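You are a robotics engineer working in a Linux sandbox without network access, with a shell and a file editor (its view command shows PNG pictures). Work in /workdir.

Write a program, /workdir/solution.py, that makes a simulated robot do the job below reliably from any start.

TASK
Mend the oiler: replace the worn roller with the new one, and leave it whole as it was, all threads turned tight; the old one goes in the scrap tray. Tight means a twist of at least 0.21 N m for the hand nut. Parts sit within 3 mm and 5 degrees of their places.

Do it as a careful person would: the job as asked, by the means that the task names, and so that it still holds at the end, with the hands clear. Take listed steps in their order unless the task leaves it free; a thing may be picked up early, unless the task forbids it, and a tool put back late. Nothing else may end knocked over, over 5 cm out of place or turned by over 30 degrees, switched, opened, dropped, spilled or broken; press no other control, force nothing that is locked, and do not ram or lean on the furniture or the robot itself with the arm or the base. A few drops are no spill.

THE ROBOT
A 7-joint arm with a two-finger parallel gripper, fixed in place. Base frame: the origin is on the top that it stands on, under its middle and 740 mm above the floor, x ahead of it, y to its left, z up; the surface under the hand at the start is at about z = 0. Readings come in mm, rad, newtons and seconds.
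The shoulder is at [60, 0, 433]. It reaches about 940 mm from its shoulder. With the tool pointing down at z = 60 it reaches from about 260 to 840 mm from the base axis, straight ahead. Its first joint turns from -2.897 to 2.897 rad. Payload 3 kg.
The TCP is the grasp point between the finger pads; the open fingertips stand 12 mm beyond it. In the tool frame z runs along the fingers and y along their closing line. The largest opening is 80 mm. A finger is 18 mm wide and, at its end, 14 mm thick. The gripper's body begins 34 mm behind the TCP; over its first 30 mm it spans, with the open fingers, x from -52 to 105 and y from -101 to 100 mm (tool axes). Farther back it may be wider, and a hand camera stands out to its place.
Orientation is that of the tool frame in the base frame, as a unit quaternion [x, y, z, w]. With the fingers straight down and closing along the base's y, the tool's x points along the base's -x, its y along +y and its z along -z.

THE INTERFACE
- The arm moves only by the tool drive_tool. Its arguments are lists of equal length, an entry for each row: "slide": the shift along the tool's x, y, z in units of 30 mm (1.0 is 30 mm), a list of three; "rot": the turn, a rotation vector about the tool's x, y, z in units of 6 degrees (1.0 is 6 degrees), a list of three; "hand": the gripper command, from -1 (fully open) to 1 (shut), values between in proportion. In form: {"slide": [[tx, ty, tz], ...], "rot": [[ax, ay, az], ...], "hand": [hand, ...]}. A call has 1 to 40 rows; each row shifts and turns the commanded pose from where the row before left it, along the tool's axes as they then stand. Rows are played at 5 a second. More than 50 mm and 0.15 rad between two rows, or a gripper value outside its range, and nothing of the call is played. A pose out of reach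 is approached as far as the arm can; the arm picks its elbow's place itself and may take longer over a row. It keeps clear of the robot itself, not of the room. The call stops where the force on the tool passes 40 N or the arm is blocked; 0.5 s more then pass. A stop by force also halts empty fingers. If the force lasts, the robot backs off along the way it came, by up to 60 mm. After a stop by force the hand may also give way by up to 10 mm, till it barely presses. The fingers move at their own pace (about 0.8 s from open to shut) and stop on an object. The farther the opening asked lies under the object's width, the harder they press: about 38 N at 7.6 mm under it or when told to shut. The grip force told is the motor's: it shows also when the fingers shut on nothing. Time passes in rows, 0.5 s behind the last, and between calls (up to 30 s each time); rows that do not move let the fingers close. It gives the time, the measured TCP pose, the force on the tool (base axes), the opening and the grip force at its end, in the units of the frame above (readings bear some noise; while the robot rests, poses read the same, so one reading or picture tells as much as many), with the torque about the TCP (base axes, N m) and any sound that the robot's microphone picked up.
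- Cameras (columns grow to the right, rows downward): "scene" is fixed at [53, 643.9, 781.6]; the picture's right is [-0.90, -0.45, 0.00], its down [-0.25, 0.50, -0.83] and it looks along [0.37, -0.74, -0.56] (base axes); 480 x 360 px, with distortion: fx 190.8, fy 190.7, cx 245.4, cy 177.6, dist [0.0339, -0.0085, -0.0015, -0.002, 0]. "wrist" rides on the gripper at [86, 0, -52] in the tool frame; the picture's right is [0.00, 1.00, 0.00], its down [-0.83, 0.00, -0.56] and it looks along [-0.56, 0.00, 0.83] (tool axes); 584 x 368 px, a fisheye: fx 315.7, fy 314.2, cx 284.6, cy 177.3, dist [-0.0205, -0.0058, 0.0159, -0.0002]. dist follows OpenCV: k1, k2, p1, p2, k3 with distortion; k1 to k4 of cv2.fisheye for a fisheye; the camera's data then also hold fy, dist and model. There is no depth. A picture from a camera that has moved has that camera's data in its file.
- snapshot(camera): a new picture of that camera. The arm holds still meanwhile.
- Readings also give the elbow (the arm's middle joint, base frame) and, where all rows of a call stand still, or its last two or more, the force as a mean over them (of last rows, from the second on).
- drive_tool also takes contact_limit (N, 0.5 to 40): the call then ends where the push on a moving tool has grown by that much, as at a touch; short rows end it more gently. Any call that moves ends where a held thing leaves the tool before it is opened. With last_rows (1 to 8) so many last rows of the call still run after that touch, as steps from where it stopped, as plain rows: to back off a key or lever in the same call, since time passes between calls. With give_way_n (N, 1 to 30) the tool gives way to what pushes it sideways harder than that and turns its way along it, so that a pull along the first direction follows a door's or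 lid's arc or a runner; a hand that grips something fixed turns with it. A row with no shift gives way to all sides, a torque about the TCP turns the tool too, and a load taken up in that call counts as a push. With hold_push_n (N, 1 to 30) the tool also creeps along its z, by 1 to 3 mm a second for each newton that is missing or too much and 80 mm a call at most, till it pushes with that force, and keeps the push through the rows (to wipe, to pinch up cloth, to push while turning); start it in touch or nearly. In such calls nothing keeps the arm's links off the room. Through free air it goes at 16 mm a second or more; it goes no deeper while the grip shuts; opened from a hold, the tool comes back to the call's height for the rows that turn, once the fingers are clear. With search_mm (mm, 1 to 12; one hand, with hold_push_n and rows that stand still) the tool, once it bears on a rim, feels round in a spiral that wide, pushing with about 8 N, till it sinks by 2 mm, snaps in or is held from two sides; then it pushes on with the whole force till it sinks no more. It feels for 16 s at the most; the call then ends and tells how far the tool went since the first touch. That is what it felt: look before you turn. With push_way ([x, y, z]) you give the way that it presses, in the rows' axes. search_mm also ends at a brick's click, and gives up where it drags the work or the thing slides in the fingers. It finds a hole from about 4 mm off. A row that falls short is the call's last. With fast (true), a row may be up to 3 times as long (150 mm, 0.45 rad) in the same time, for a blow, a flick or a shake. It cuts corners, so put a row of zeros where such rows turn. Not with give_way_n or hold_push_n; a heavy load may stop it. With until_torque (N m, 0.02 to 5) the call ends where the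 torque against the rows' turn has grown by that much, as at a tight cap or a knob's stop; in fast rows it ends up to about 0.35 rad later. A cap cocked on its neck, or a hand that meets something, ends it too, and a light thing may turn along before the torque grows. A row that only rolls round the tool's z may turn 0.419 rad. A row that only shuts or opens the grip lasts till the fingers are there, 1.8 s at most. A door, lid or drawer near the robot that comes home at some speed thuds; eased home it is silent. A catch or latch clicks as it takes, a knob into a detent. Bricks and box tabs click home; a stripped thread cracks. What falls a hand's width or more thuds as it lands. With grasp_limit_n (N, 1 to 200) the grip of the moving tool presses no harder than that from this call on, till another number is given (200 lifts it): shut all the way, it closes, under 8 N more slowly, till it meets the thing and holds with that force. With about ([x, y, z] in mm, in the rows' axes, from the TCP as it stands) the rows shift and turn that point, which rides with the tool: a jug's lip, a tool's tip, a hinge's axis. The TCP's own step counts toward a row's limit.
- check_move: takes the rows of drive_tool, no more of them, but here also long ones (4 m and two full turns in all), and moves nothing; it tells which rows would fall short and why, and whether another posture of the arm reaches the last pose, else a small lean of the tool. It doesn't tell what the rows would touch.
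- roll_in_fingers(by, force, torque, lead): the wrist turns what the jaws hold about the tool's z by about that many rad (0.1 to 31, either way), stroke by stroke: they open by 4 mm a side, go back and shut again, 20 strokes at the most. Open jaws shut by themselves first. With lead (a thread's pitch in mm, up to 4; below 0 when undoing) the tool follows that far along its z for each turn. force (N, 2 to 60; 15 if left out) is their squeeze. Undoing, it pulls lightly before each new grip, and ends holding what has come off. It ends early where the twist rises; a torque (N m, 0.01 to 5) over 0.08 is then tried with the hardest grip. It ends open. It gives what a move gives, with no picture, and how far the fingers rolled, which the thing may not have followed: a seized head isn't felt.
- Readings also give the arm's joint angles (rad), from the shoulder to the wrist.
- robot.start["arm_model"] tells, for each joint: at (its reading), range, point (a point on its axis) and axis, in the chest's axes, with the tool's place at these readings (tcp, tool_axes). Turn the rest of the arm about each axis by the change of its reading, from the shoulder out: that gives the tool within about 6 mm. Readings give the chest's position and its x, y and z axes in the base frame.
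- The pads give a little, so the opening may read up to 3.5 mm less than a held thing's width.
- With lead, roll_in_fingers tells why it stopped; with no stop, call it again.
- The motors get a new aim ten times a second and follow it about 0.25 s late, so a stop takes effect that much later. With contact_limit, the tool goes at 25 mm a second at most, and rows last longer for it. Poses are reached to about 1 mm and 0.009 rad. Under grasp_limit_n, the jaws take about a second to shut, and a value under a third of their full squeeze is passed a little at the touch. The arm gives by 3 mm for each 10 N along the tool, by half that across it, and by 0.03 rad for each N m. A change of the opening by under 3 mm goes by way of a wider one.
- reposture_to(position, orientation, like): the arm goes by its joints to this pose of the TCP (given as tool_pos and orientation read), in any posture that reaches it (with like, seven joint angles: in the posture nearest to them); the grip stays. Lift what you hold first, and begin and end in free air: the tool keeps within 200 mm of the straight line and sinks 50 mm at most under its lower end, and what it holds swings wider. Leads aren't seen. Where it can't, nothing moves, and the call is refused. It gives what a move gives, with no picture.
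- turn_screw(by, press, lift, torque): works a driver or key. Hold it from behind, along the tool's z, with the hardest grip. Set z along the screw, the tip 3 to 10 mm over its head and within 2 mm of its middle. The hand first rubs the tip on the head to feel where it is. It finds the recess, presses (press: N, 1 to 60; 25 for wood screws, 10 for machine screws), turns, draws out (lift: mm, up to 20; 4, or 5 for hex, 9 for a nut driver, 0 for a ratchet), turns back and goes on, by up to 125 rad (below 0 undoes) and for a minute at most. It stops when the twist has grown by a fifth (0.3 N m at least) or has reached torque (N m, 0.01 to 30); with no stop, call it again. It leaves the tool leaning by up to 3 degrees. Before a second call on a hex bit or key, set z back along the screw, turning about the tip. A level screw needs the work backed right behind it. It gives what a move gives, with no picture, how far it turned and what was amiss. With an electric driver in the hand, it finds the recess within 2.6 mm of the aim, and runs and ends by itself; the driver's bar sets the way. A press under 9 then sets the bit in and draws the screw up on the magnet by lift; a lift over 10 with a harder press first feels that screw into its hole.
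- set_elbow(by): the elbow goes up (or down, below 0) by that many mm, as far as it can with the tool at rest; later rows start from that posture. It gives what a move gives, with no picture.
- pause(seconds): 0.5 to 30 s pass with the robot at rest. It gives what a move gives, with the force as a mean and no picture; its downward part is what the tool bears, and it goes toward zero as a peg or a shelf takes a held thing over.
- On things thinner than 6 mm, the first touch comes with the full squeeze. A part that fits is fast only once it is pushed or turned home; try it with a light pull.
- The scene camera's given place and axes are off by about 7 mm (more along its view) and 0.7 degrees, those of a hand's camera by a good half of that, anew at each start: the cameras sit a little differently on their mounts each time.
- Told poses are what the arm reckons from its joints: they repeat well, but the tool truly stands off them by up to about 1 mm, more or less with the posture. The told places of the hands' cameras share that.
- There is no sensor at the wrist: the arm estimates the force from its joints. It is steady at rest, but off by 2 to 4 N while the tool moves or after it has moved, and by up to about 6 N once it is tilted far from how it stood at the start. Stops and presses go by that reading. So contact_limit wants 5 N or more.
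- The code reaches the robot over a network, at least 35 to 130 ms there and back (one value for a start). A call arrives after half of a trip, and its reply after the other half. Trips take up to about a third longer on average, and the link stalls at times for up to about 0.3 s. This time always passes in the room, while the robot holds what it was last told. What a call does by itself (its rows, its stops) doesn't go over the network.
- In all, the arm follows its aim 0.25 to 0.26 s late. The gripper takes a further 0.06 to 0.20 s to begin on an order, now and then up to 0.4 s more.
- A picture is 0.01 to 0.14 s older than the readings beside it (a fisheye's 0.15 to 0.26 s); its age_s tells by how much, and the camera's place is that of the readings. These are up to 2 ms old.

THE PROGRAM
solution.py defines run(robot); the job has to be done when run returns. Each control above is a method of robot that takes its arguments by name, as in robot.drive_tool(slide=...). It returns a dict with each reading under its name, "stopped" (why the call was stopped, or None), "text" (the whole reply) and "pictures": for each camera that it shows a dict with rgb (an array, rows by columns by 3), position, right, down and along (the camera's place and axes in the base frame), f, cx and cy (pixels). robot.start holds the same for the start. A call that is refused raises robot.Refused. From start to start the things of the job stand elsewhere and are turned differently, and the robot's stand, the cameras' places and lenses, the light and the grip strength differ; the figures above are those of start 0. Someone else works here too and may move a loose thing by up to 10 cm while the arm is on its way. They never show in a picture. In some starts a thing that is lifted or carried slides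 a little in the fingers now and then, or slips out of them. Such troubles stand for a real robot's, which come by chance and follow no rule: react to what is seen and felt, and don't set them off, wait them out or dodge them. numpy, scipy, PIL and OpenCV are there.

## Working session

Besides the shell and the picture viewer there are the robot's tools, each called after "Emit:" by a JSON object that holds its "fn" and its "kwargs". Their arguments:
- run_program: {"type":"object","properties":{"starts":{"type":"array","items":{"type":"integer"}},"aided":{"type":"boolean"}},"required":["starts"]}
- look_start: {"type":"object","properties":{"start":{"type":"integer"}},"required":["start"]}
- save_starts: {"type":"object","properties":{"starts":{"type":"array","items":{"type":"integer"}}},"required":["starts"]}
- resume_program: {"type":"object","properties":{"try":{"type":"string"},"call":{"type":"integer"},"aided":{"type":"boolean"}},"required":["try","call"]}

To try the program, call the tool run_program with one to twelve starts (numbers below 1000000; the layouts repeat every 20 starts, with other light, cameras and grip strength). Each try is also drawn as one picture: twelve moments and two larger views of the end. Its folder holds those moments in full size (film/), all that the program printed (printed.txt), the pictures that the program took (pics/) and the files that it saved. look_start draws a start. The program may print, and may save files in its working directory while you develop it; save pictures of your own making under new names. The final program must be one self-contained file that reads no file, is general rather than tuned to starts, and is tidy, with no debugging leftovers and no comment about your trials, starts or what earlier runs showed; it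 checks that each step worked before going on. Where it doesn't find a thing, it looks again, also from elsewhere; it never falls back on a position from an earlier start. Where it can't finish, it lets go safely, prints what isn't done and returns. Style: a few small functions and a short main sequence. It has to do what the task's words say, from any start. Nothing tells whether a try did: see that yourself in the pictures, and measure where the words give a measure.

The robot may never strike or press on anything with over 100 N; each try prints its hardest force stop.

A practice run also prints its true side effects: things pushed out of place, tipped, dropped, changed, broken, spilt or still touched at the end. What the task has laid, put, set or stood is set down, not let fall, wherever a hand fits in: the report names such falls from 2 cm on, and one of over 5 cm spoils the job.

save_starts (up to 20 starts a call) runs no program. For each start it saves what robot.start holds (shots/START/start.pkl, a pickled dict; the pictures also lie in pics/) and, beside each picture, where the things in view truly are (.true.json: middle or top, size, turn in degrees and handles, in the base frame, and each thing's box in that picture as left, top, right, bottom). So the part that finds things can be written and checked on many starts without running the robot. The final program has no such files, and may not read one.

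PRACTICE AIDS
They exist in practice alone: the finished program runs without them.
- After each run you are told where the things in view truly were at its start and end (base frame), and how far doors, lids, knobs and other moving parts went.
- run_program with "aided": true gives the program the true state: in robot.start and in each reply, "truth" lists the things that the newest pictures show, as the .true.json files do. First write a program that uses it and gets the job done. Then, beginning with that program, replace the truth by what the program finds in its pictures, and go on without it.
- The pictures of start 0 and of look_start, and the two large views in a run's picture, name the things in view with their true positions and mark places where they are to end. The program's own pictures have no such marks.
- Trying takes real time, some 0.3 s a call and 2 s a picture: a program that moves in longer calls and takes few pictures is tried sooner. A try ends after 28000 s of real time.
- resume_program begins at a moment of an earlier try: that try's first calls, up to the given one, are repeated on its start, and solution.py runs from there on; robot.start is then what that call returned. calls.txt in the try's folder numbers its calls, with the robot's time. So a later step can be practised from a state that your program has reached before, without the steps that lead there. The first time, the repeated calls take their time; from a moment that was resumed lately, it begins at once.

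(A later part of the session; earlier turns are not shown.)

View /workdir/pics/leaf.png

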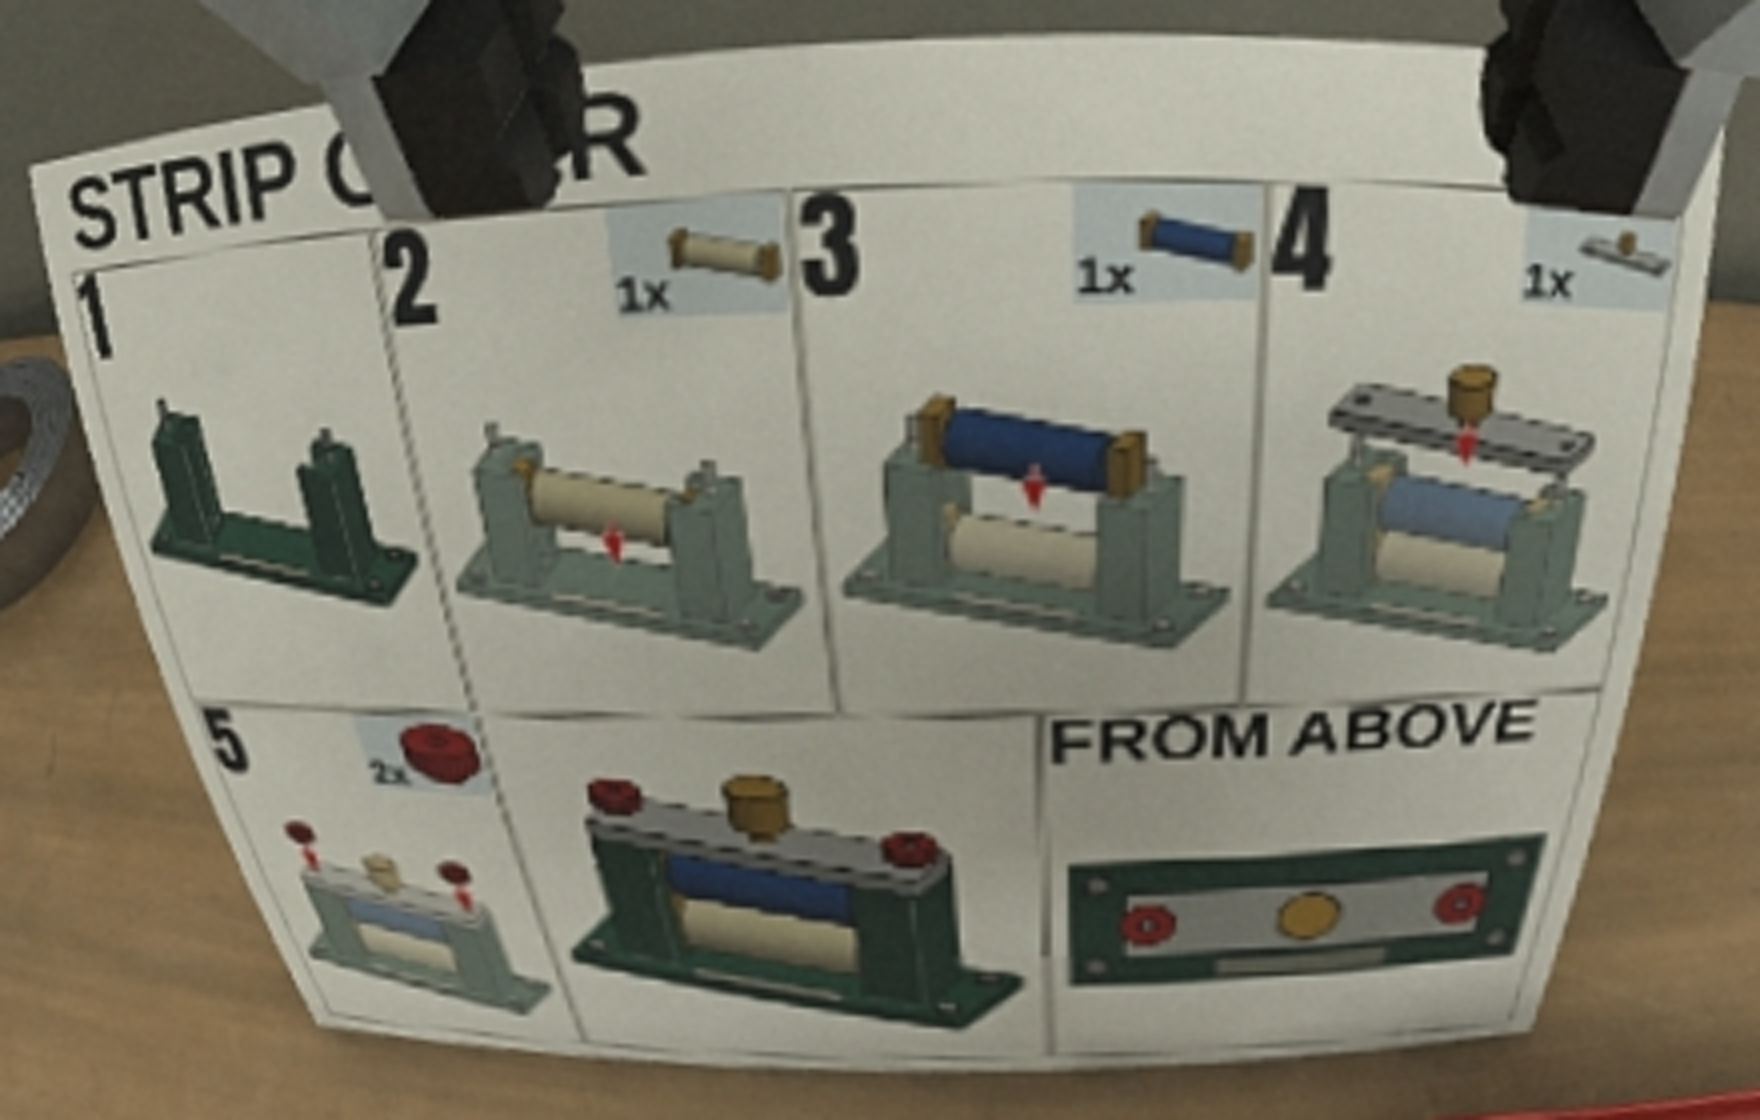

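View /workdir/pics/sc.png

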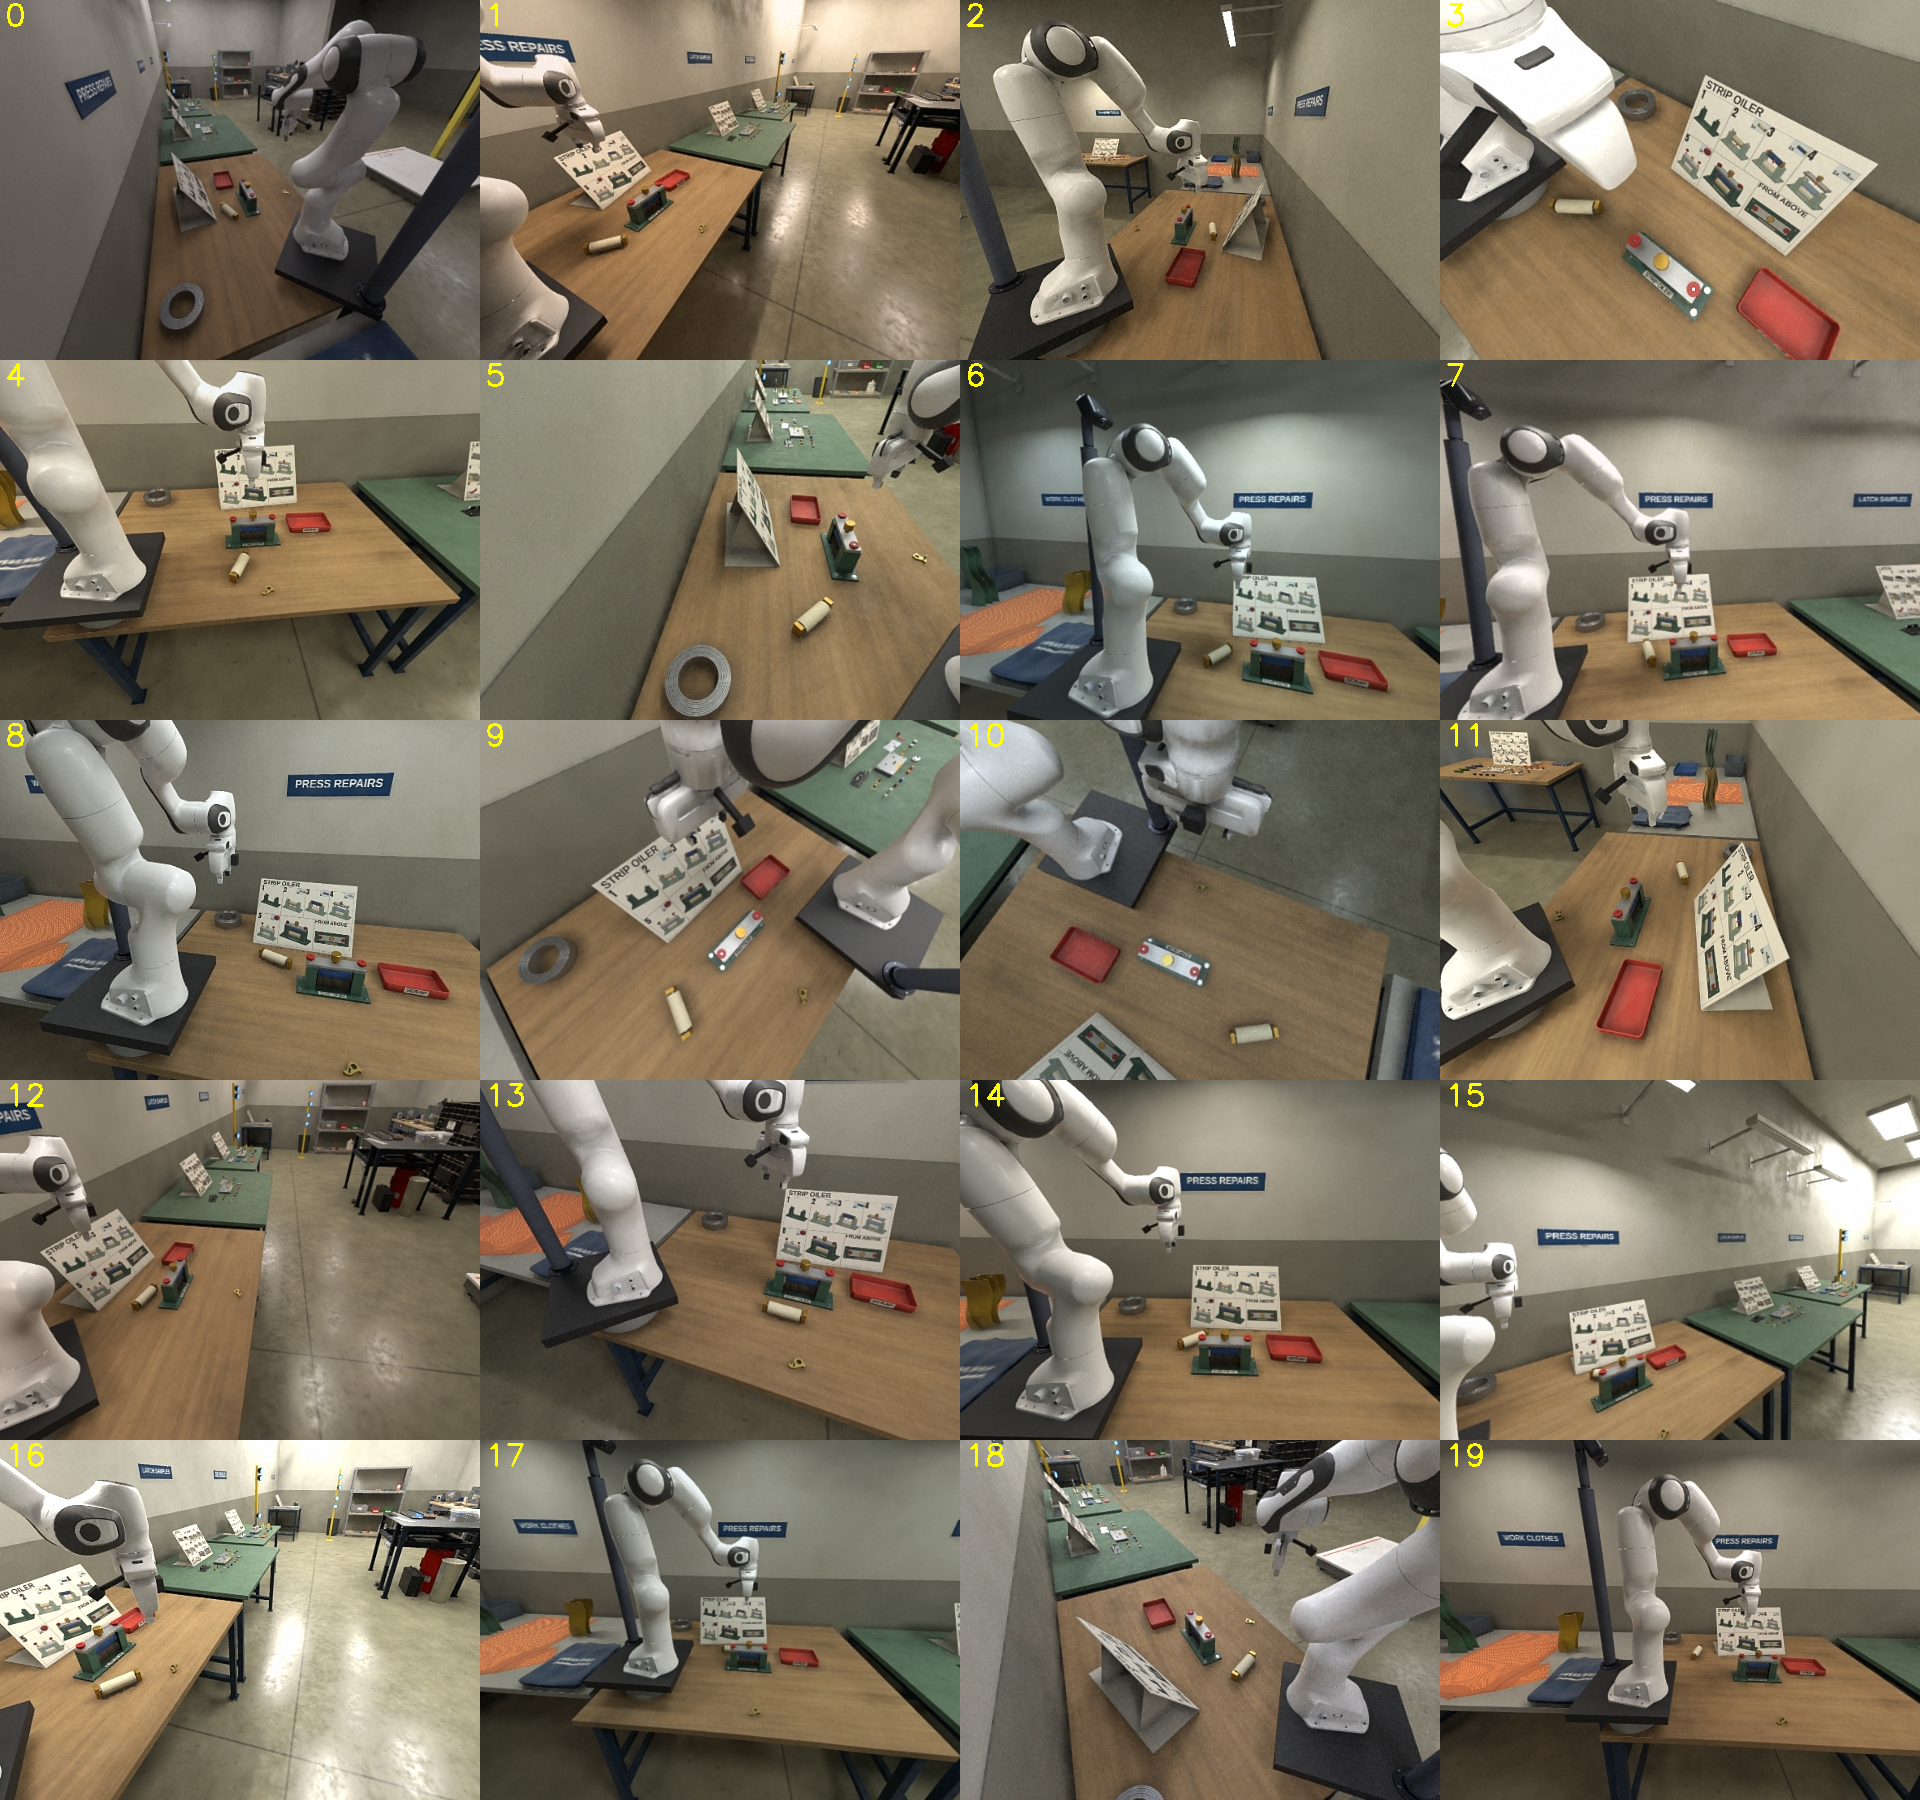

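```bash
cd /workdir; mkdir -p dev; cat > dev/lib0.py <<'E'
import numpy as np, cv2, pickle
from scipy.spatial.transform import Rotation as Rot
DOWN=np.diag([-1.,1,-1])
def Rz(a): return Rot.from_euler('z',a,degrees=True).as_matrix()
def Ry(a): return Rot.from_euler('y',a,degrees=True).as_matrix()
def Rx(a): return Rot.from_euler('x',a,degrees=True).as_matrix()
class Arm:
    def __init__(s,robot):
        s.r=robot; s.hand=-1; s.take(robot.start); s.n=0
    def take(s,r):
        s.last=r
        if 'tool_pos' in r:
            s.p=np.array(r['tool_pos'],float); s.R=Rot.from_quat(r['orientation']).as_matrix()
        return r
    def rows(s,p,R,step=40,astep=0.13):
        rv=Rot.from_matrix(s.R.T@R).as_rotvec(); d=np.array(p)-s.p
        n=int(max(1,np.ceil(np.linalg.norm(d)/step),np.ceil(np.linalg.norm(rv)/astep)))
        sl=[(s.R@Rot.from_rotvec(rv*i/n).as_matrix()).T@d/n/30 for i in range(n)]
        return [x.tolist() for x in sl],[(rv/n/np.radians(6)).tolist()]*n
    def go(s,p,R=None,step=40,hand=None,show=True,**kw):
        R=s.R if R is None else R
        if hand is not None: s.hand=hand
        sl,ro=s.rows(p,R,step)
        for i in range(0,len(sl),40):
            r=s.take(s.r.drive_tool(slide=sl[i:i+40],rot=ro[i:i+40],hand=[s.hand]*len(sl[i:i+40]),**kw))
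            if r['stopped']: break
        if show: print('go',np.round(p,1),'err',np.round(s.p-p,1),np.round(np.degrees(Rot.from_matrix(s.R@R.T).as_rotvec()),2),'F',r['wrist_force'],'gap',r['finger_gap'],r['stopped'],'t',r['clock'],list(r.get('pictures',{})),r['joint angles'])
        return r
    def grip(s,gap,**kw):
        s.hand=1-gap/40
        r=s.take(s.r.drive_tool(slide=[[0,0,0]],rot=[[0,0,0]],hand=[s.hand],**kw)); print('grip',gap,r['finger_gap'],r['finger_force'],r['wrist_force'],r['clock']); return r
    def snap(s,cam='wrist',name=None):
        r=s.r.snapshot(camera=cam); pic=r['pictures'][cam]
        pic=dict(pic); pic['tool']=(s.p.copy(),s.R.copy()); pic['truth']=r.get('truth')
        pickle.dump(pic,open(f'{name or s.n}.pkl','wb')); s.n+=1
        return pic
def thing(robot,name):
    return [t for t in robot.start['truth'] if t['name']==name]
E
cat > dev/e1.py <<'E'
def run(robot):
    a=Arm(robot)
    print(robot.start['truth'])
    c=np.array([550,145,0.])
    cam=robot.start['pictures']['scene']
    P=np.array(cam['position'])+330*np.array(cam['along'])
    print(P)
    a.go([480,100,400],DOWN)
    a.go(P-[0,0,40],DOWN); print(a.last['text']); 
    a.snap('scene','h0')
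    a.go(P-[0,0,40],Rz(-90)@DOWN); a.snap('scene','h1')
    a.go(P-[0,0,40],Rz(45)@DOWN); a.snap('scene','h2')
    a.go([480,100,400],DOWN)
    a.go(c+[-80,0,220],DOWN); a.snap('wrist','o0')
    a.go(c+[-80,0,150],DOWN); a.snap('wrist','o1')
    a.go(c+[-80,0,220],DOWN)
    a.go(c+[0,-150,220],Rz(90)@DOWN); a.snap('wrist','o2')
    a.go(c+[0,-130,120],Rz(90)@Ry(-25)@DOWN); a.snap('wrist','o3')
    a.go(c+[0,-130,220],Rz(90)@DOWN)
E
cat dev/lib0.py dev/e1.py > solution.py
```

```text
(no output)
```

Emit:
{"fn": "run_program", "kwargs": {"starts": [7], "aided": true}}

```text
start 7: the program ran to its end; ended at 25 s after 18 calls; force stops 0; side effects: none; picture: runs/003_start7/film.png
truly, at the start (base frame, mm): new roller middle [378.0, 247.0, 21.0], turned 102.0 degrees; pressure roller middle [550.0, 145.0, 79.0], turned 0.0 degrees; oil bar middle [550.0, 145.0, 126.0], turned 0.0 degrees; hand nut middle [470.0, 145.0, 122.0], turned 0.0 degrees; hand nut middle [630.0, 145.0, 122.0], turned 0.0 degrees; worn roller middle [550.0, 145.0, 37.0], turned 0.0 degrees; scrap tray top [825.0, 235.0, 4.0], turned -3.0 degrees; leaflet middle [489.0, 454.0, 133.0], turned 0.0 degrees
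truly, at the end (base frame, mm): new roller middle [378.0, 247.0, 21.0], turned 102.0 degrees; pressure roller middle [550.0, 145.0, 79.0], turned 0.0 degrees; oil bar middle [550.0, 145.0, 126.0], turned 0.0 degrees; hand nut middle [470.0, 145.0, 122.0], turned 0.0 degrees; hand nut middle [630.0, 145.0, 122.0], turned 0.0 degrees; worn roller middle [550.0, 145.0, 37.0], turned 0.0 degrees; scrap tray top [825.0, 235.0, 4.0], turned -3.0 degrees; pawl middle [569.0, -130.0, 14.0], turned 1.0 degrees; scrap tray middle [825.0, 235.0, 18.0], turned -3.0 degrees
tre': [550.0, 145.0, 37.0], 'size': [140.0, 40.0, 42.0], 'yaw': 0.0, 'tilt': 0, 'foot_top_z': [16.0, 58.0]}, {'name': 'scrap tray', 'top': [825.0, 235.0, 4.0], 'size': [184.0, 114.0], 'yaw': -3.0}, {'name': 'leaflet', 'centre': [489.0, 454.0, 133.0], 'size': [420.0, 193.0, 265.0], 'yaw': 0.0, 'tilt': 0, 'foot_top_z': [0.0, 265.0]}]
[ 448.225 -318.534  579.624]
go [480 100 400] err [-0.5  0.3 -0.1] [0.11 0.   0.  ] F [-0.4, -0.3, -0.3] gap 80.0 None t 1.2 [] [0.25, -0.314, -0.016, 2.494, -0.003, 0.96, 0.237]
go [ 448.2 -318.5  539.6] err [ 0.2 -0.6  1.6] [0.23 0.   0.  ] F [1.1, 0.6, 0.6] gap 80.0 None t 4.2 [] [-0.068, -0.223, -0.562, 1.993, -0.119, 1.342, -0.592]
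clock: 4.2
tool_pos: [448.4, -319.1, 541.2]
orientation: [0.0, 1.0, 0.002, 0.0]
wrist_force: [1.1, 0.6, 0.6]
torque: [-0.08, 0.22, -0.09]
finger_gap: 80.0
finger_force: 0.0
joint angles: [-0.068, -0.223, -0.562, 1.993, -0.119, 1.342, -0.592]
elbow: [55.0, -43.9, 757.1]
joints allow a turn about the tool's z of: [2.618, -3.665]
chest position: [-0.0, 0.2, 432.9]
chest axes: [[1.0, 0.0, 0.0], [0.0, 1.0, 0.0], [0.0, 0.0, 1.0]]
go [ 448.2 -318.5  539.6] err [-0.  -0.1 -0. ] [-0.08  0.08 -0.16] F [0.0, 0.3, 1.4] gap 80.0 None t 7.4 [] [-0.236, -0.208, -0.41, 2.002, -0.087, 1.332, 0.955]
go [ 448.2 -318.5  539.6] err [ 0.4  0.1 -0.5] [-0.06 -0.15  0.39] F [-0.1, 0.4, 1.5] gap 80.0 None t 11.9 [] [0.04, -0.244, -0.653, 2.002, -0.154, 1.335, -1.356]
go [480 100 400] err [ 2.1 -0.1 -0.6] [-0.11  0.11 -0.34] F [-0.4, 0.3, 1.6] gap 80.0 None t 15.1 [] [0.18, -0.304, 0.052, 2.485, 0.017, 0.963, 0.223]
go [470. 145. 220.] err [-0.8 -0.4  0. ] [-0.11  0.11 -0.11] F [0.1, 1.0, 1.5] gap 80.0 None t 16.7 [] [0.218, 0.089, 0.117, 2.618, -0.026, 0.438, 0.361]
go [470. 145. 150.] err [ 0.5 -0.3 -0.2] [ 0.23 -0.11  0.46] F [-0.3, -0.1, 0.4] gap 80.0 None t 17.9 [] [0.234, 0.309, 0.086, 2.59, -0.096, 0.243, 0.4]
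go [470. 145. 220.] err [0.4 0.1 0.4] [-0.11  0.11 -0.23] F [0.0, 0.1, -1.8] gap 80.0 None t 18.9 [] [0.206, 0.089, 0.131, 2.615, -0.028, 0.44, 0.365]
go [550.  -5. 220.] err [-0.1  0.8 -0.3] [0.16 0.16 0.08] F [-0.3, 0.5, -0.5] gap 80.0 None t 22.1 [] [-0.168, 0.213, 0.152, 2.433, -0.061, 0.503, -1.539]
go [550.  15. 120.] err [ 0.4 -0.9  1.1] [-0.25 -0.38 -0.17] F [-0.3, -1.8, 1.3] gap 80.0 None t 23.8 [] [-0.515, 0.552, 0.454, 2.337, 0.534, 0.394, -2.189]
go [550.  15. 220.] err [-0.5 -0.5 -0.5] [0.08 0.24 0.16] F [0.1, -0.5, -0.5] gap 80.0 None t 25.2 [] [-0.073, 0.211, 0.098, 2.431, -0.04, 0.506, -1.517]
```

```bash
cd /workdir; ls -R runs/003_start7 | head -60; cat runs/003_start7/calls.txt | cut -c1-200; cat > dev/show.py <<'E'
import sys,pickle,cv2,numpy as np
# show.py out scale cols files...
out,sc,cols=sys.argv[1],float(sys.argv[2]),int(sys.argv[3])
ims=[]
for f in sys.argv[4:]:
    im=pickle.load(open(f,'rb'))['rgb'][...,::-1].copy() if f.endswith('pkl') else cv2.imread(f)
    im=cv2.resize(im,None,fx=sc,fy=sc,interpolation=cv2.INTER_CUBIC); cv2.putText(im,f.split('/')[-1][:-4],(5,20),0,.6,(0,255,255),2); ims.append(im)
H=max(i.shape[0] for i in ims);W=max(i.shape[1] for i in ims)
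ims=[np.pad(i,((0,H-i.shape[0]),(0,W-i.shape[1]),(0,0))) for i in ims]
while len(ims)%cols: ims.append(np.zeros_like(ims[0]))
cv2.imwrite(out,np.vstack([np.hstack(ims[i:i+cols]) for i in range(0,len(ims),cols)]))
E
D=$(dirname $(find runs/003_start7 -name h0.pkl)); python3 dev/show.py pics/a.png 2 2 $D/h?.pkl;  python3 dev/show.py pics/b.png 1.7 2 $D/o?.pkl
```

```text
runs/003_start7:
calls.txt
film
film.png
h0.pkl
h1.pkl
h2.pkl
o0.pkl
o1.pkl
o2.pkl
o3.pkl
pics
printed.txt
solution.py

runs/003_start7/film:
00_0s.png
01_4s.png
02_4s.png
03_8s.png
04_8s.png
05_12s.png
06_12s.png
07_18s.png
08_18s.png
09_24s.png
10_24s.png
11_25s.png

runs/003_start7/pics:
000_scene.json
000_scene.png
000_wrist.json
000_wrist.png
003_scene.json
003_scene.png
005_scene.json
005_scene.png
007_scene.json
007_scene.png
010_wrist.json
010_wrist.png
013_wrist.json
013_wrist.png
016_wrist.json
016_wrist.png
019_wrist.json
019_wrist.png
1 1.2 s drive_tool
2 4.2 s drive_tool
3 4.2 s snapshot
4 7.4 s drive_tool
5 7.5 s snapshot
6 11.9 s drive_tool
7 12.0 s snapshot
8 15.1 s drive_tool
9 16.7 s drive_tool
10 16.8 s snapshot
11 17.9 s drive_tool
12 17.9 s snapshot
13 18.9 s drive_tool
14 22.1 s drive_tool
15 22.2 s snapshot
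16 23.8 s drive_tool
17 23.8 s snapshot
18 25.2 s drive_tool
```

View /workdir/pics/a.png

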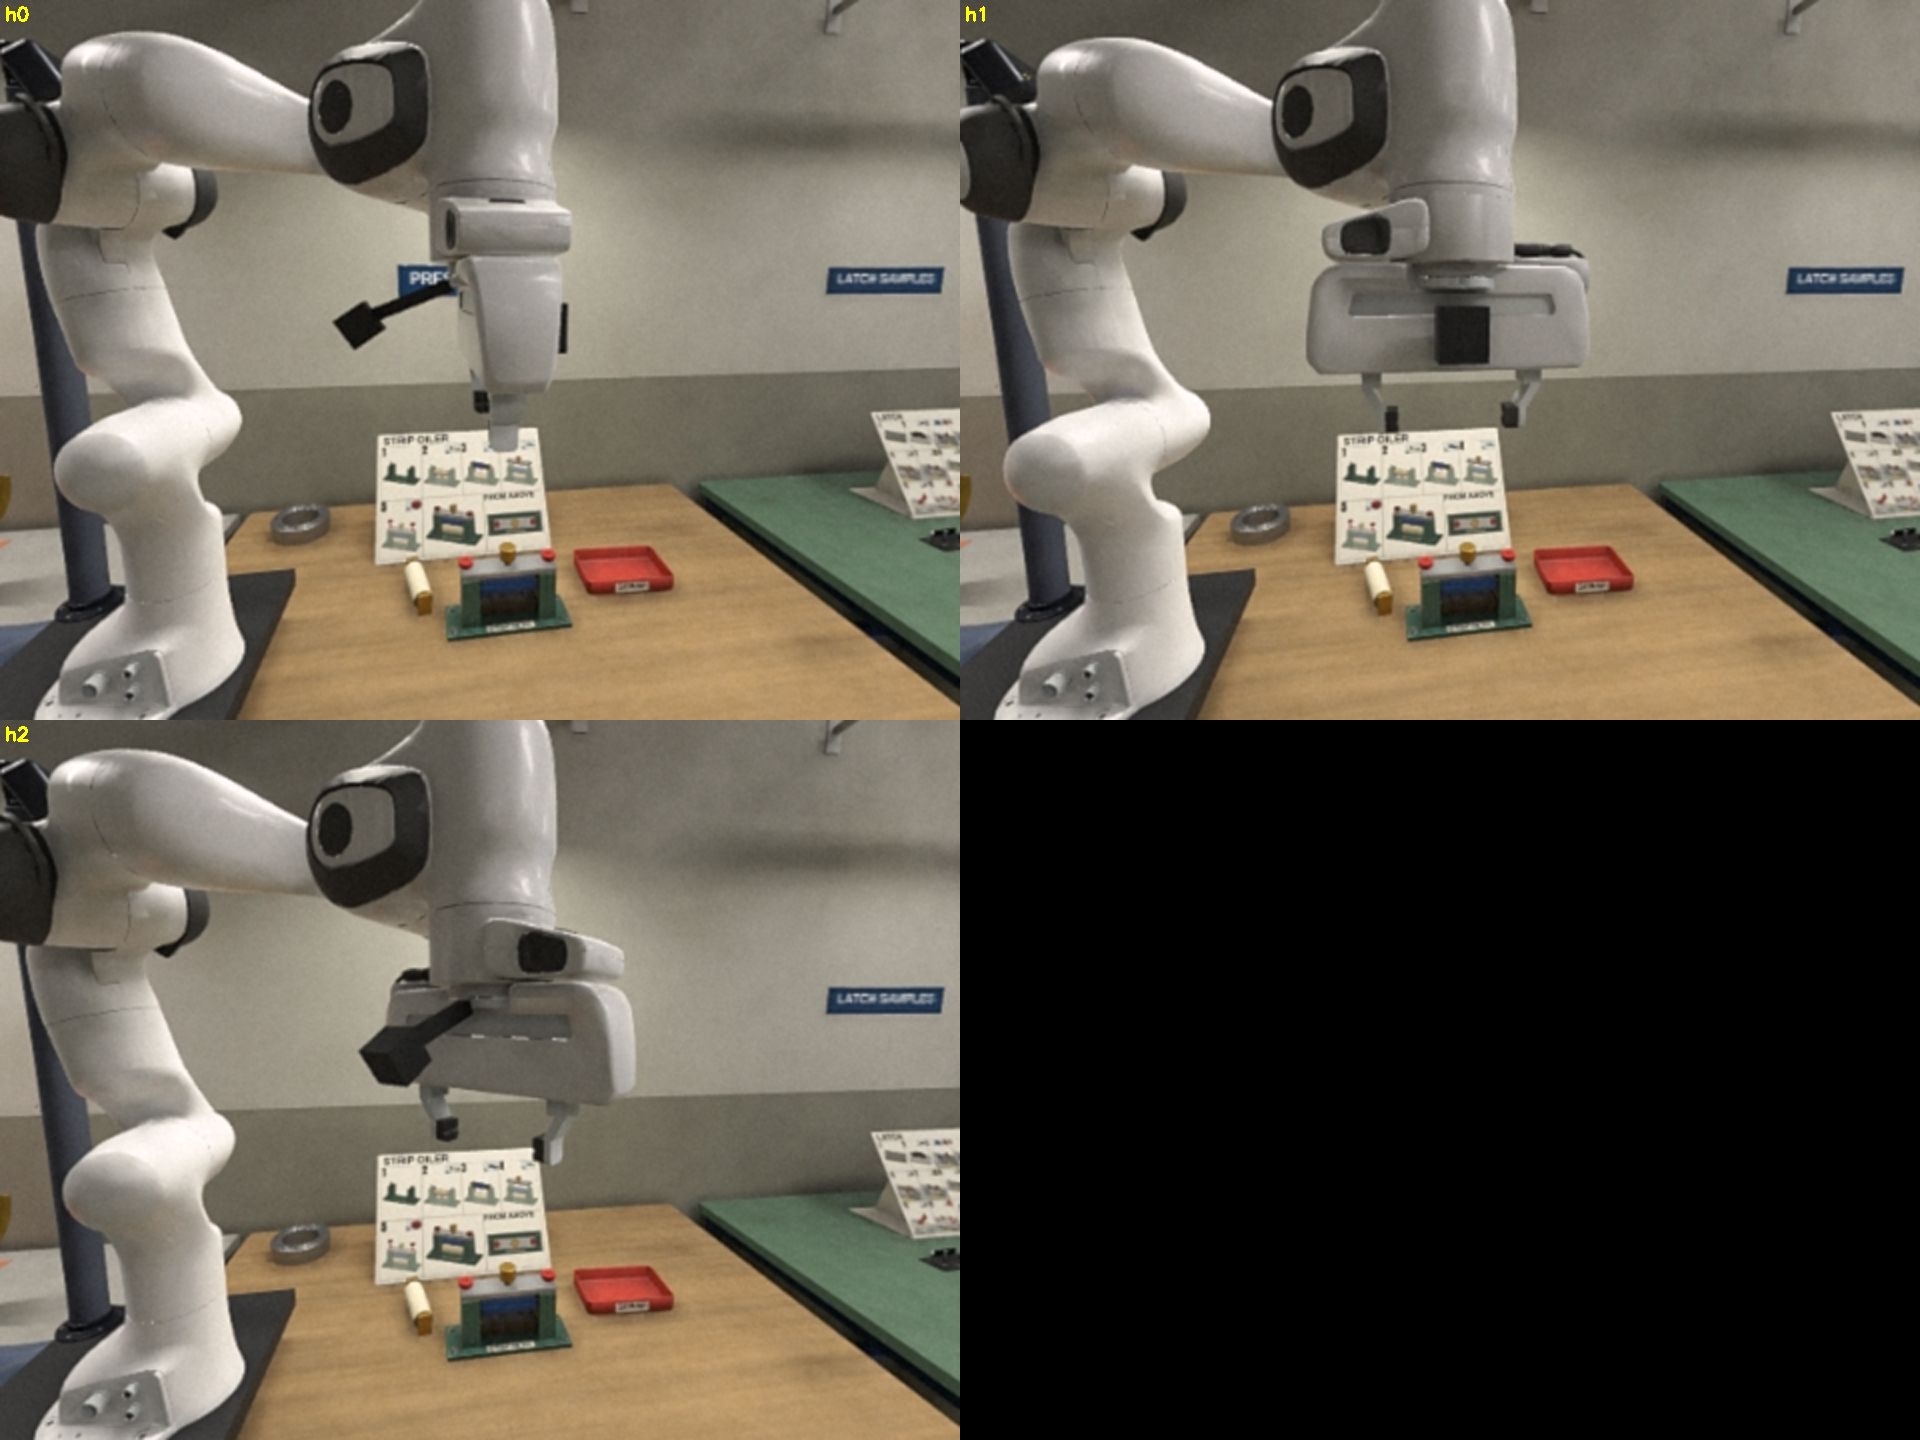

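View /workdir/pics/b.png

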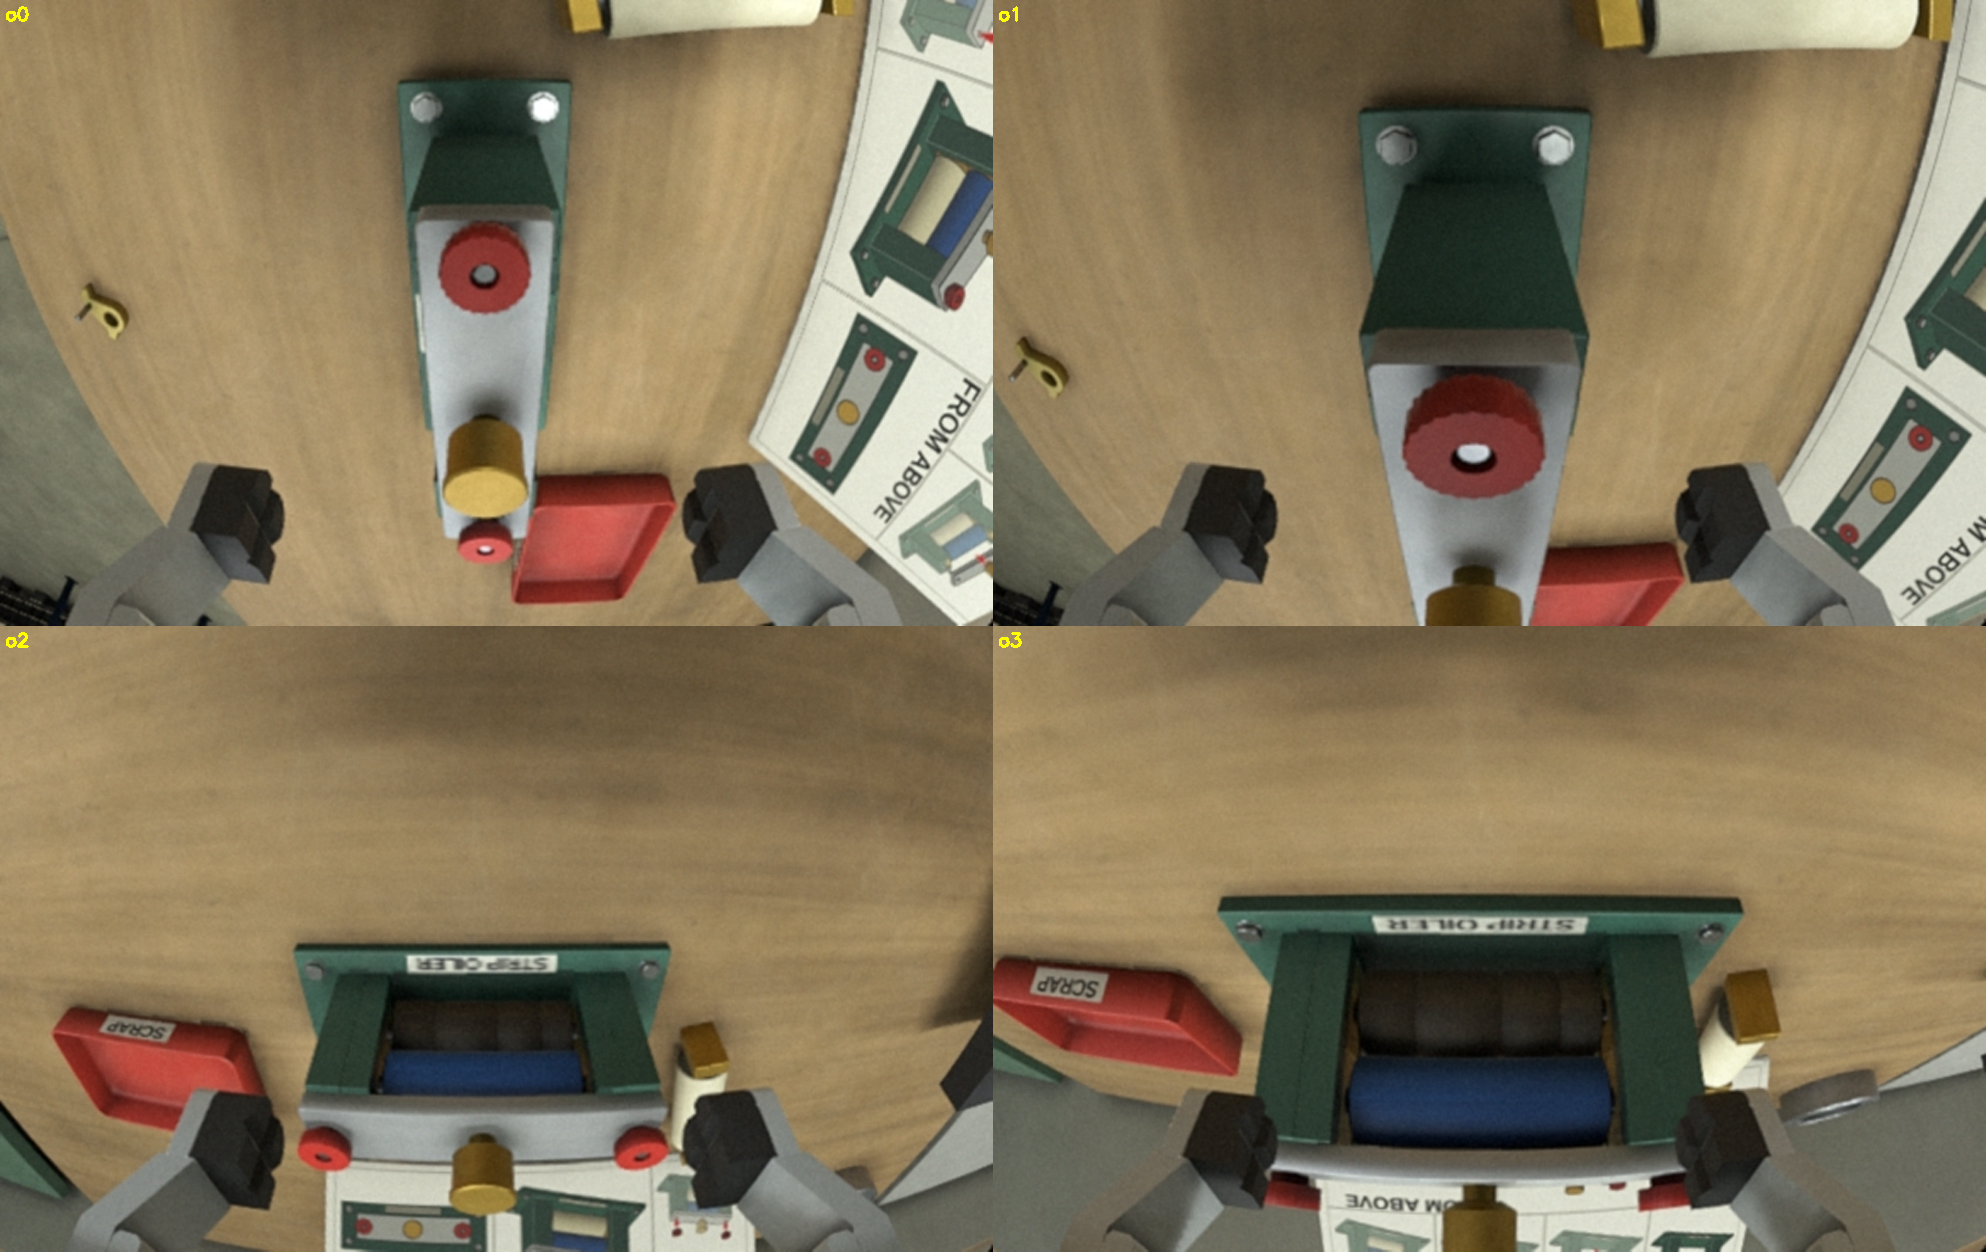

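```bash
cd /workdir; cat > dev/cam.py <<'E'
import numpy as np,cv2,pickle
def axes(pic): return np.array([pic['right'],pic['down'],pic['along']],float)
def project(pic,P):
    q=(np.asarray(P,float).reshape(-1,3)-pic['position'])@axes(pic).T
    k=pic['dist']
    if pic['model']=='fisheye':
        r=np.hypot(q[:,0],q[:,1])+1e-12; t=np.arctan2(r,q[:,2]); t2=t*t
        s=t*(1+t2*(k[0]+t2*(k[1]+t2*(k[2]+t2*k[3]))))/r
        x,y=q[:,0]*s,q[:,1]*s
    else:
        a,b=q[:,0]/q[:,2],q[:,1]/q[:,2]; r2=a*a+b*b; s=1+r2*(k[0]+r2*(k[1]+r2*k[4]))
        x=a*s+2*k[2]*a*b+k[3]*(r2+2*a*a); y=b*s+k[2]*(r2+2*b*b)+2*k[3]*a*b
    return np.c_[pic['f']*x+pic['cx'],pic['fy']*y+pic['cy']]
def rays(pic,uv):
    uv=np.asarray(uv,float).reshape(-1,1,2); K=np.array([[pic['f'],0,pic['cx']],[0,pic['fy'],pic['cy']],[0,0,1]])
    n=(cv2.fisheye.undistortPoints if pic['model']=='fisheye' else cv2.undistortPoints)(uv,K,np.array(pic['dist'],float))[:,0]
    d=np.c_[n,np.ones(len(n))]@axes(pic); return d/np.linalg.norm(d,axis=1,keepdims=True)
def hit(pic,uv,o,n):
    d=rays(pic,uv); t=((np.array(o)-pic['position'])@n)/(d@n); return pic['position']+d*t[:,None]
def ortho(pic,o,ex,ey,xr,yr,sc=4,grid=10):
    xs=np.arange(xr[0],xr[1],1/sc); ys=np.arange(yr[0],yr[1],1/sc)
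    X,Y=np.meshgrid(xs,ys); P=np.array(o)+X[...,None]*np.array(ex)+Y[...,None]*np.array(ey)
    uv=project(pic,P).reshape(*X.shape,2).astype(np.float32)
    im=cv2.remap(pic['rgb'][...,::-1].copy(),uv[...,0],uv[...,1],cv2.INTER_CUBIC)
    if grid:
        ov=im.copy()
        for x in range(int(np.ceil(xr[0]/grid))*grid,int(xr[1]),grid):
            c=int(round((x-xr[0])*sc)); cv2.line(ov,(c,0),(c,im.shape[0]),(0,255,255) if x%50==0 else (255,255,0),1)
            if x%(2*grid)==0: cv2.putText(im,str(x),(c-10,12),0,.4,(0,255,255),1);cv2.putText(ov,str(x),(c-10,12),0,.4,(0,255,255),1)
        for y in range(int(np.ceil(yr[0]/grid))*grid,int(yr[1]),grid):
            c=int(round((y-yr[0])*sc)); cv2.line(ov,(0,c),(im.shape[1],c),(0,255,255) if y%50==0 else (255,255,0),1)
            if y%(2*grid)==0: cv2.putText(im,str(y),(0,c+4),0,.4,(0,255,255),1);cv2.putText(ov,str(y),(0,c+4),0,.4,(0,255,255),1)
        im=cv2.addWeighted(im,.72,ov,.28,0)
    return im
def L(f): return pickle.load(open(f,'rb'))
def gam(im,g=.6): return (255*(im/255.)**g).astype(np.uint8)
def stack(ims,h=False):
    if h:
        H=max(i.shape[0] for i in ims); return np.hstack([np.pad(i,((0,H-i.shape[0]),(0,0),(0,0))) for i in ims])
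    W=max(i.shape[1] for i in ims); return np.vstack([np.pad(i,((0,0),(0,W-i.shape[1]),(0,0))) for i in ims])
E
cat > dev/t1.py <<'E'
from cam import *
D='../runs/003_start7/'
h=L(D+'h0.pkl'); p,R=h['tool']
a=ortho(h,p,-R[:,0],R[:,2],(-140,80),(-160,30))
h=L(D+'h1.pkl'); p,R=h['tool']
b=ortho(h,p,-R[:,1],R[:,2],(-120,120),(-160,30))
o=L(D+'o3.pkl')
c=gam(ortho(o,[550,145-25,0],[1,0,0],[0,0,-1],(-130,130),(-160,10)))
o=L(D+'o1.pkl')
d=gam(ortho(o,[550,145,10],[1,0,0],[0,-1,0],(-140,-40),(-60,60)))
e=gam(ortho(o,[550,145,102],[1,0,0],[0,-1,0],(-140,-40),(-60,60)))
cv2.imwrite('../pics/a.png',stack([stack([a,b],1),stack([c,d,e],1)]))
E
cd dev; python3 t1.py
```

```text
(no output)
```

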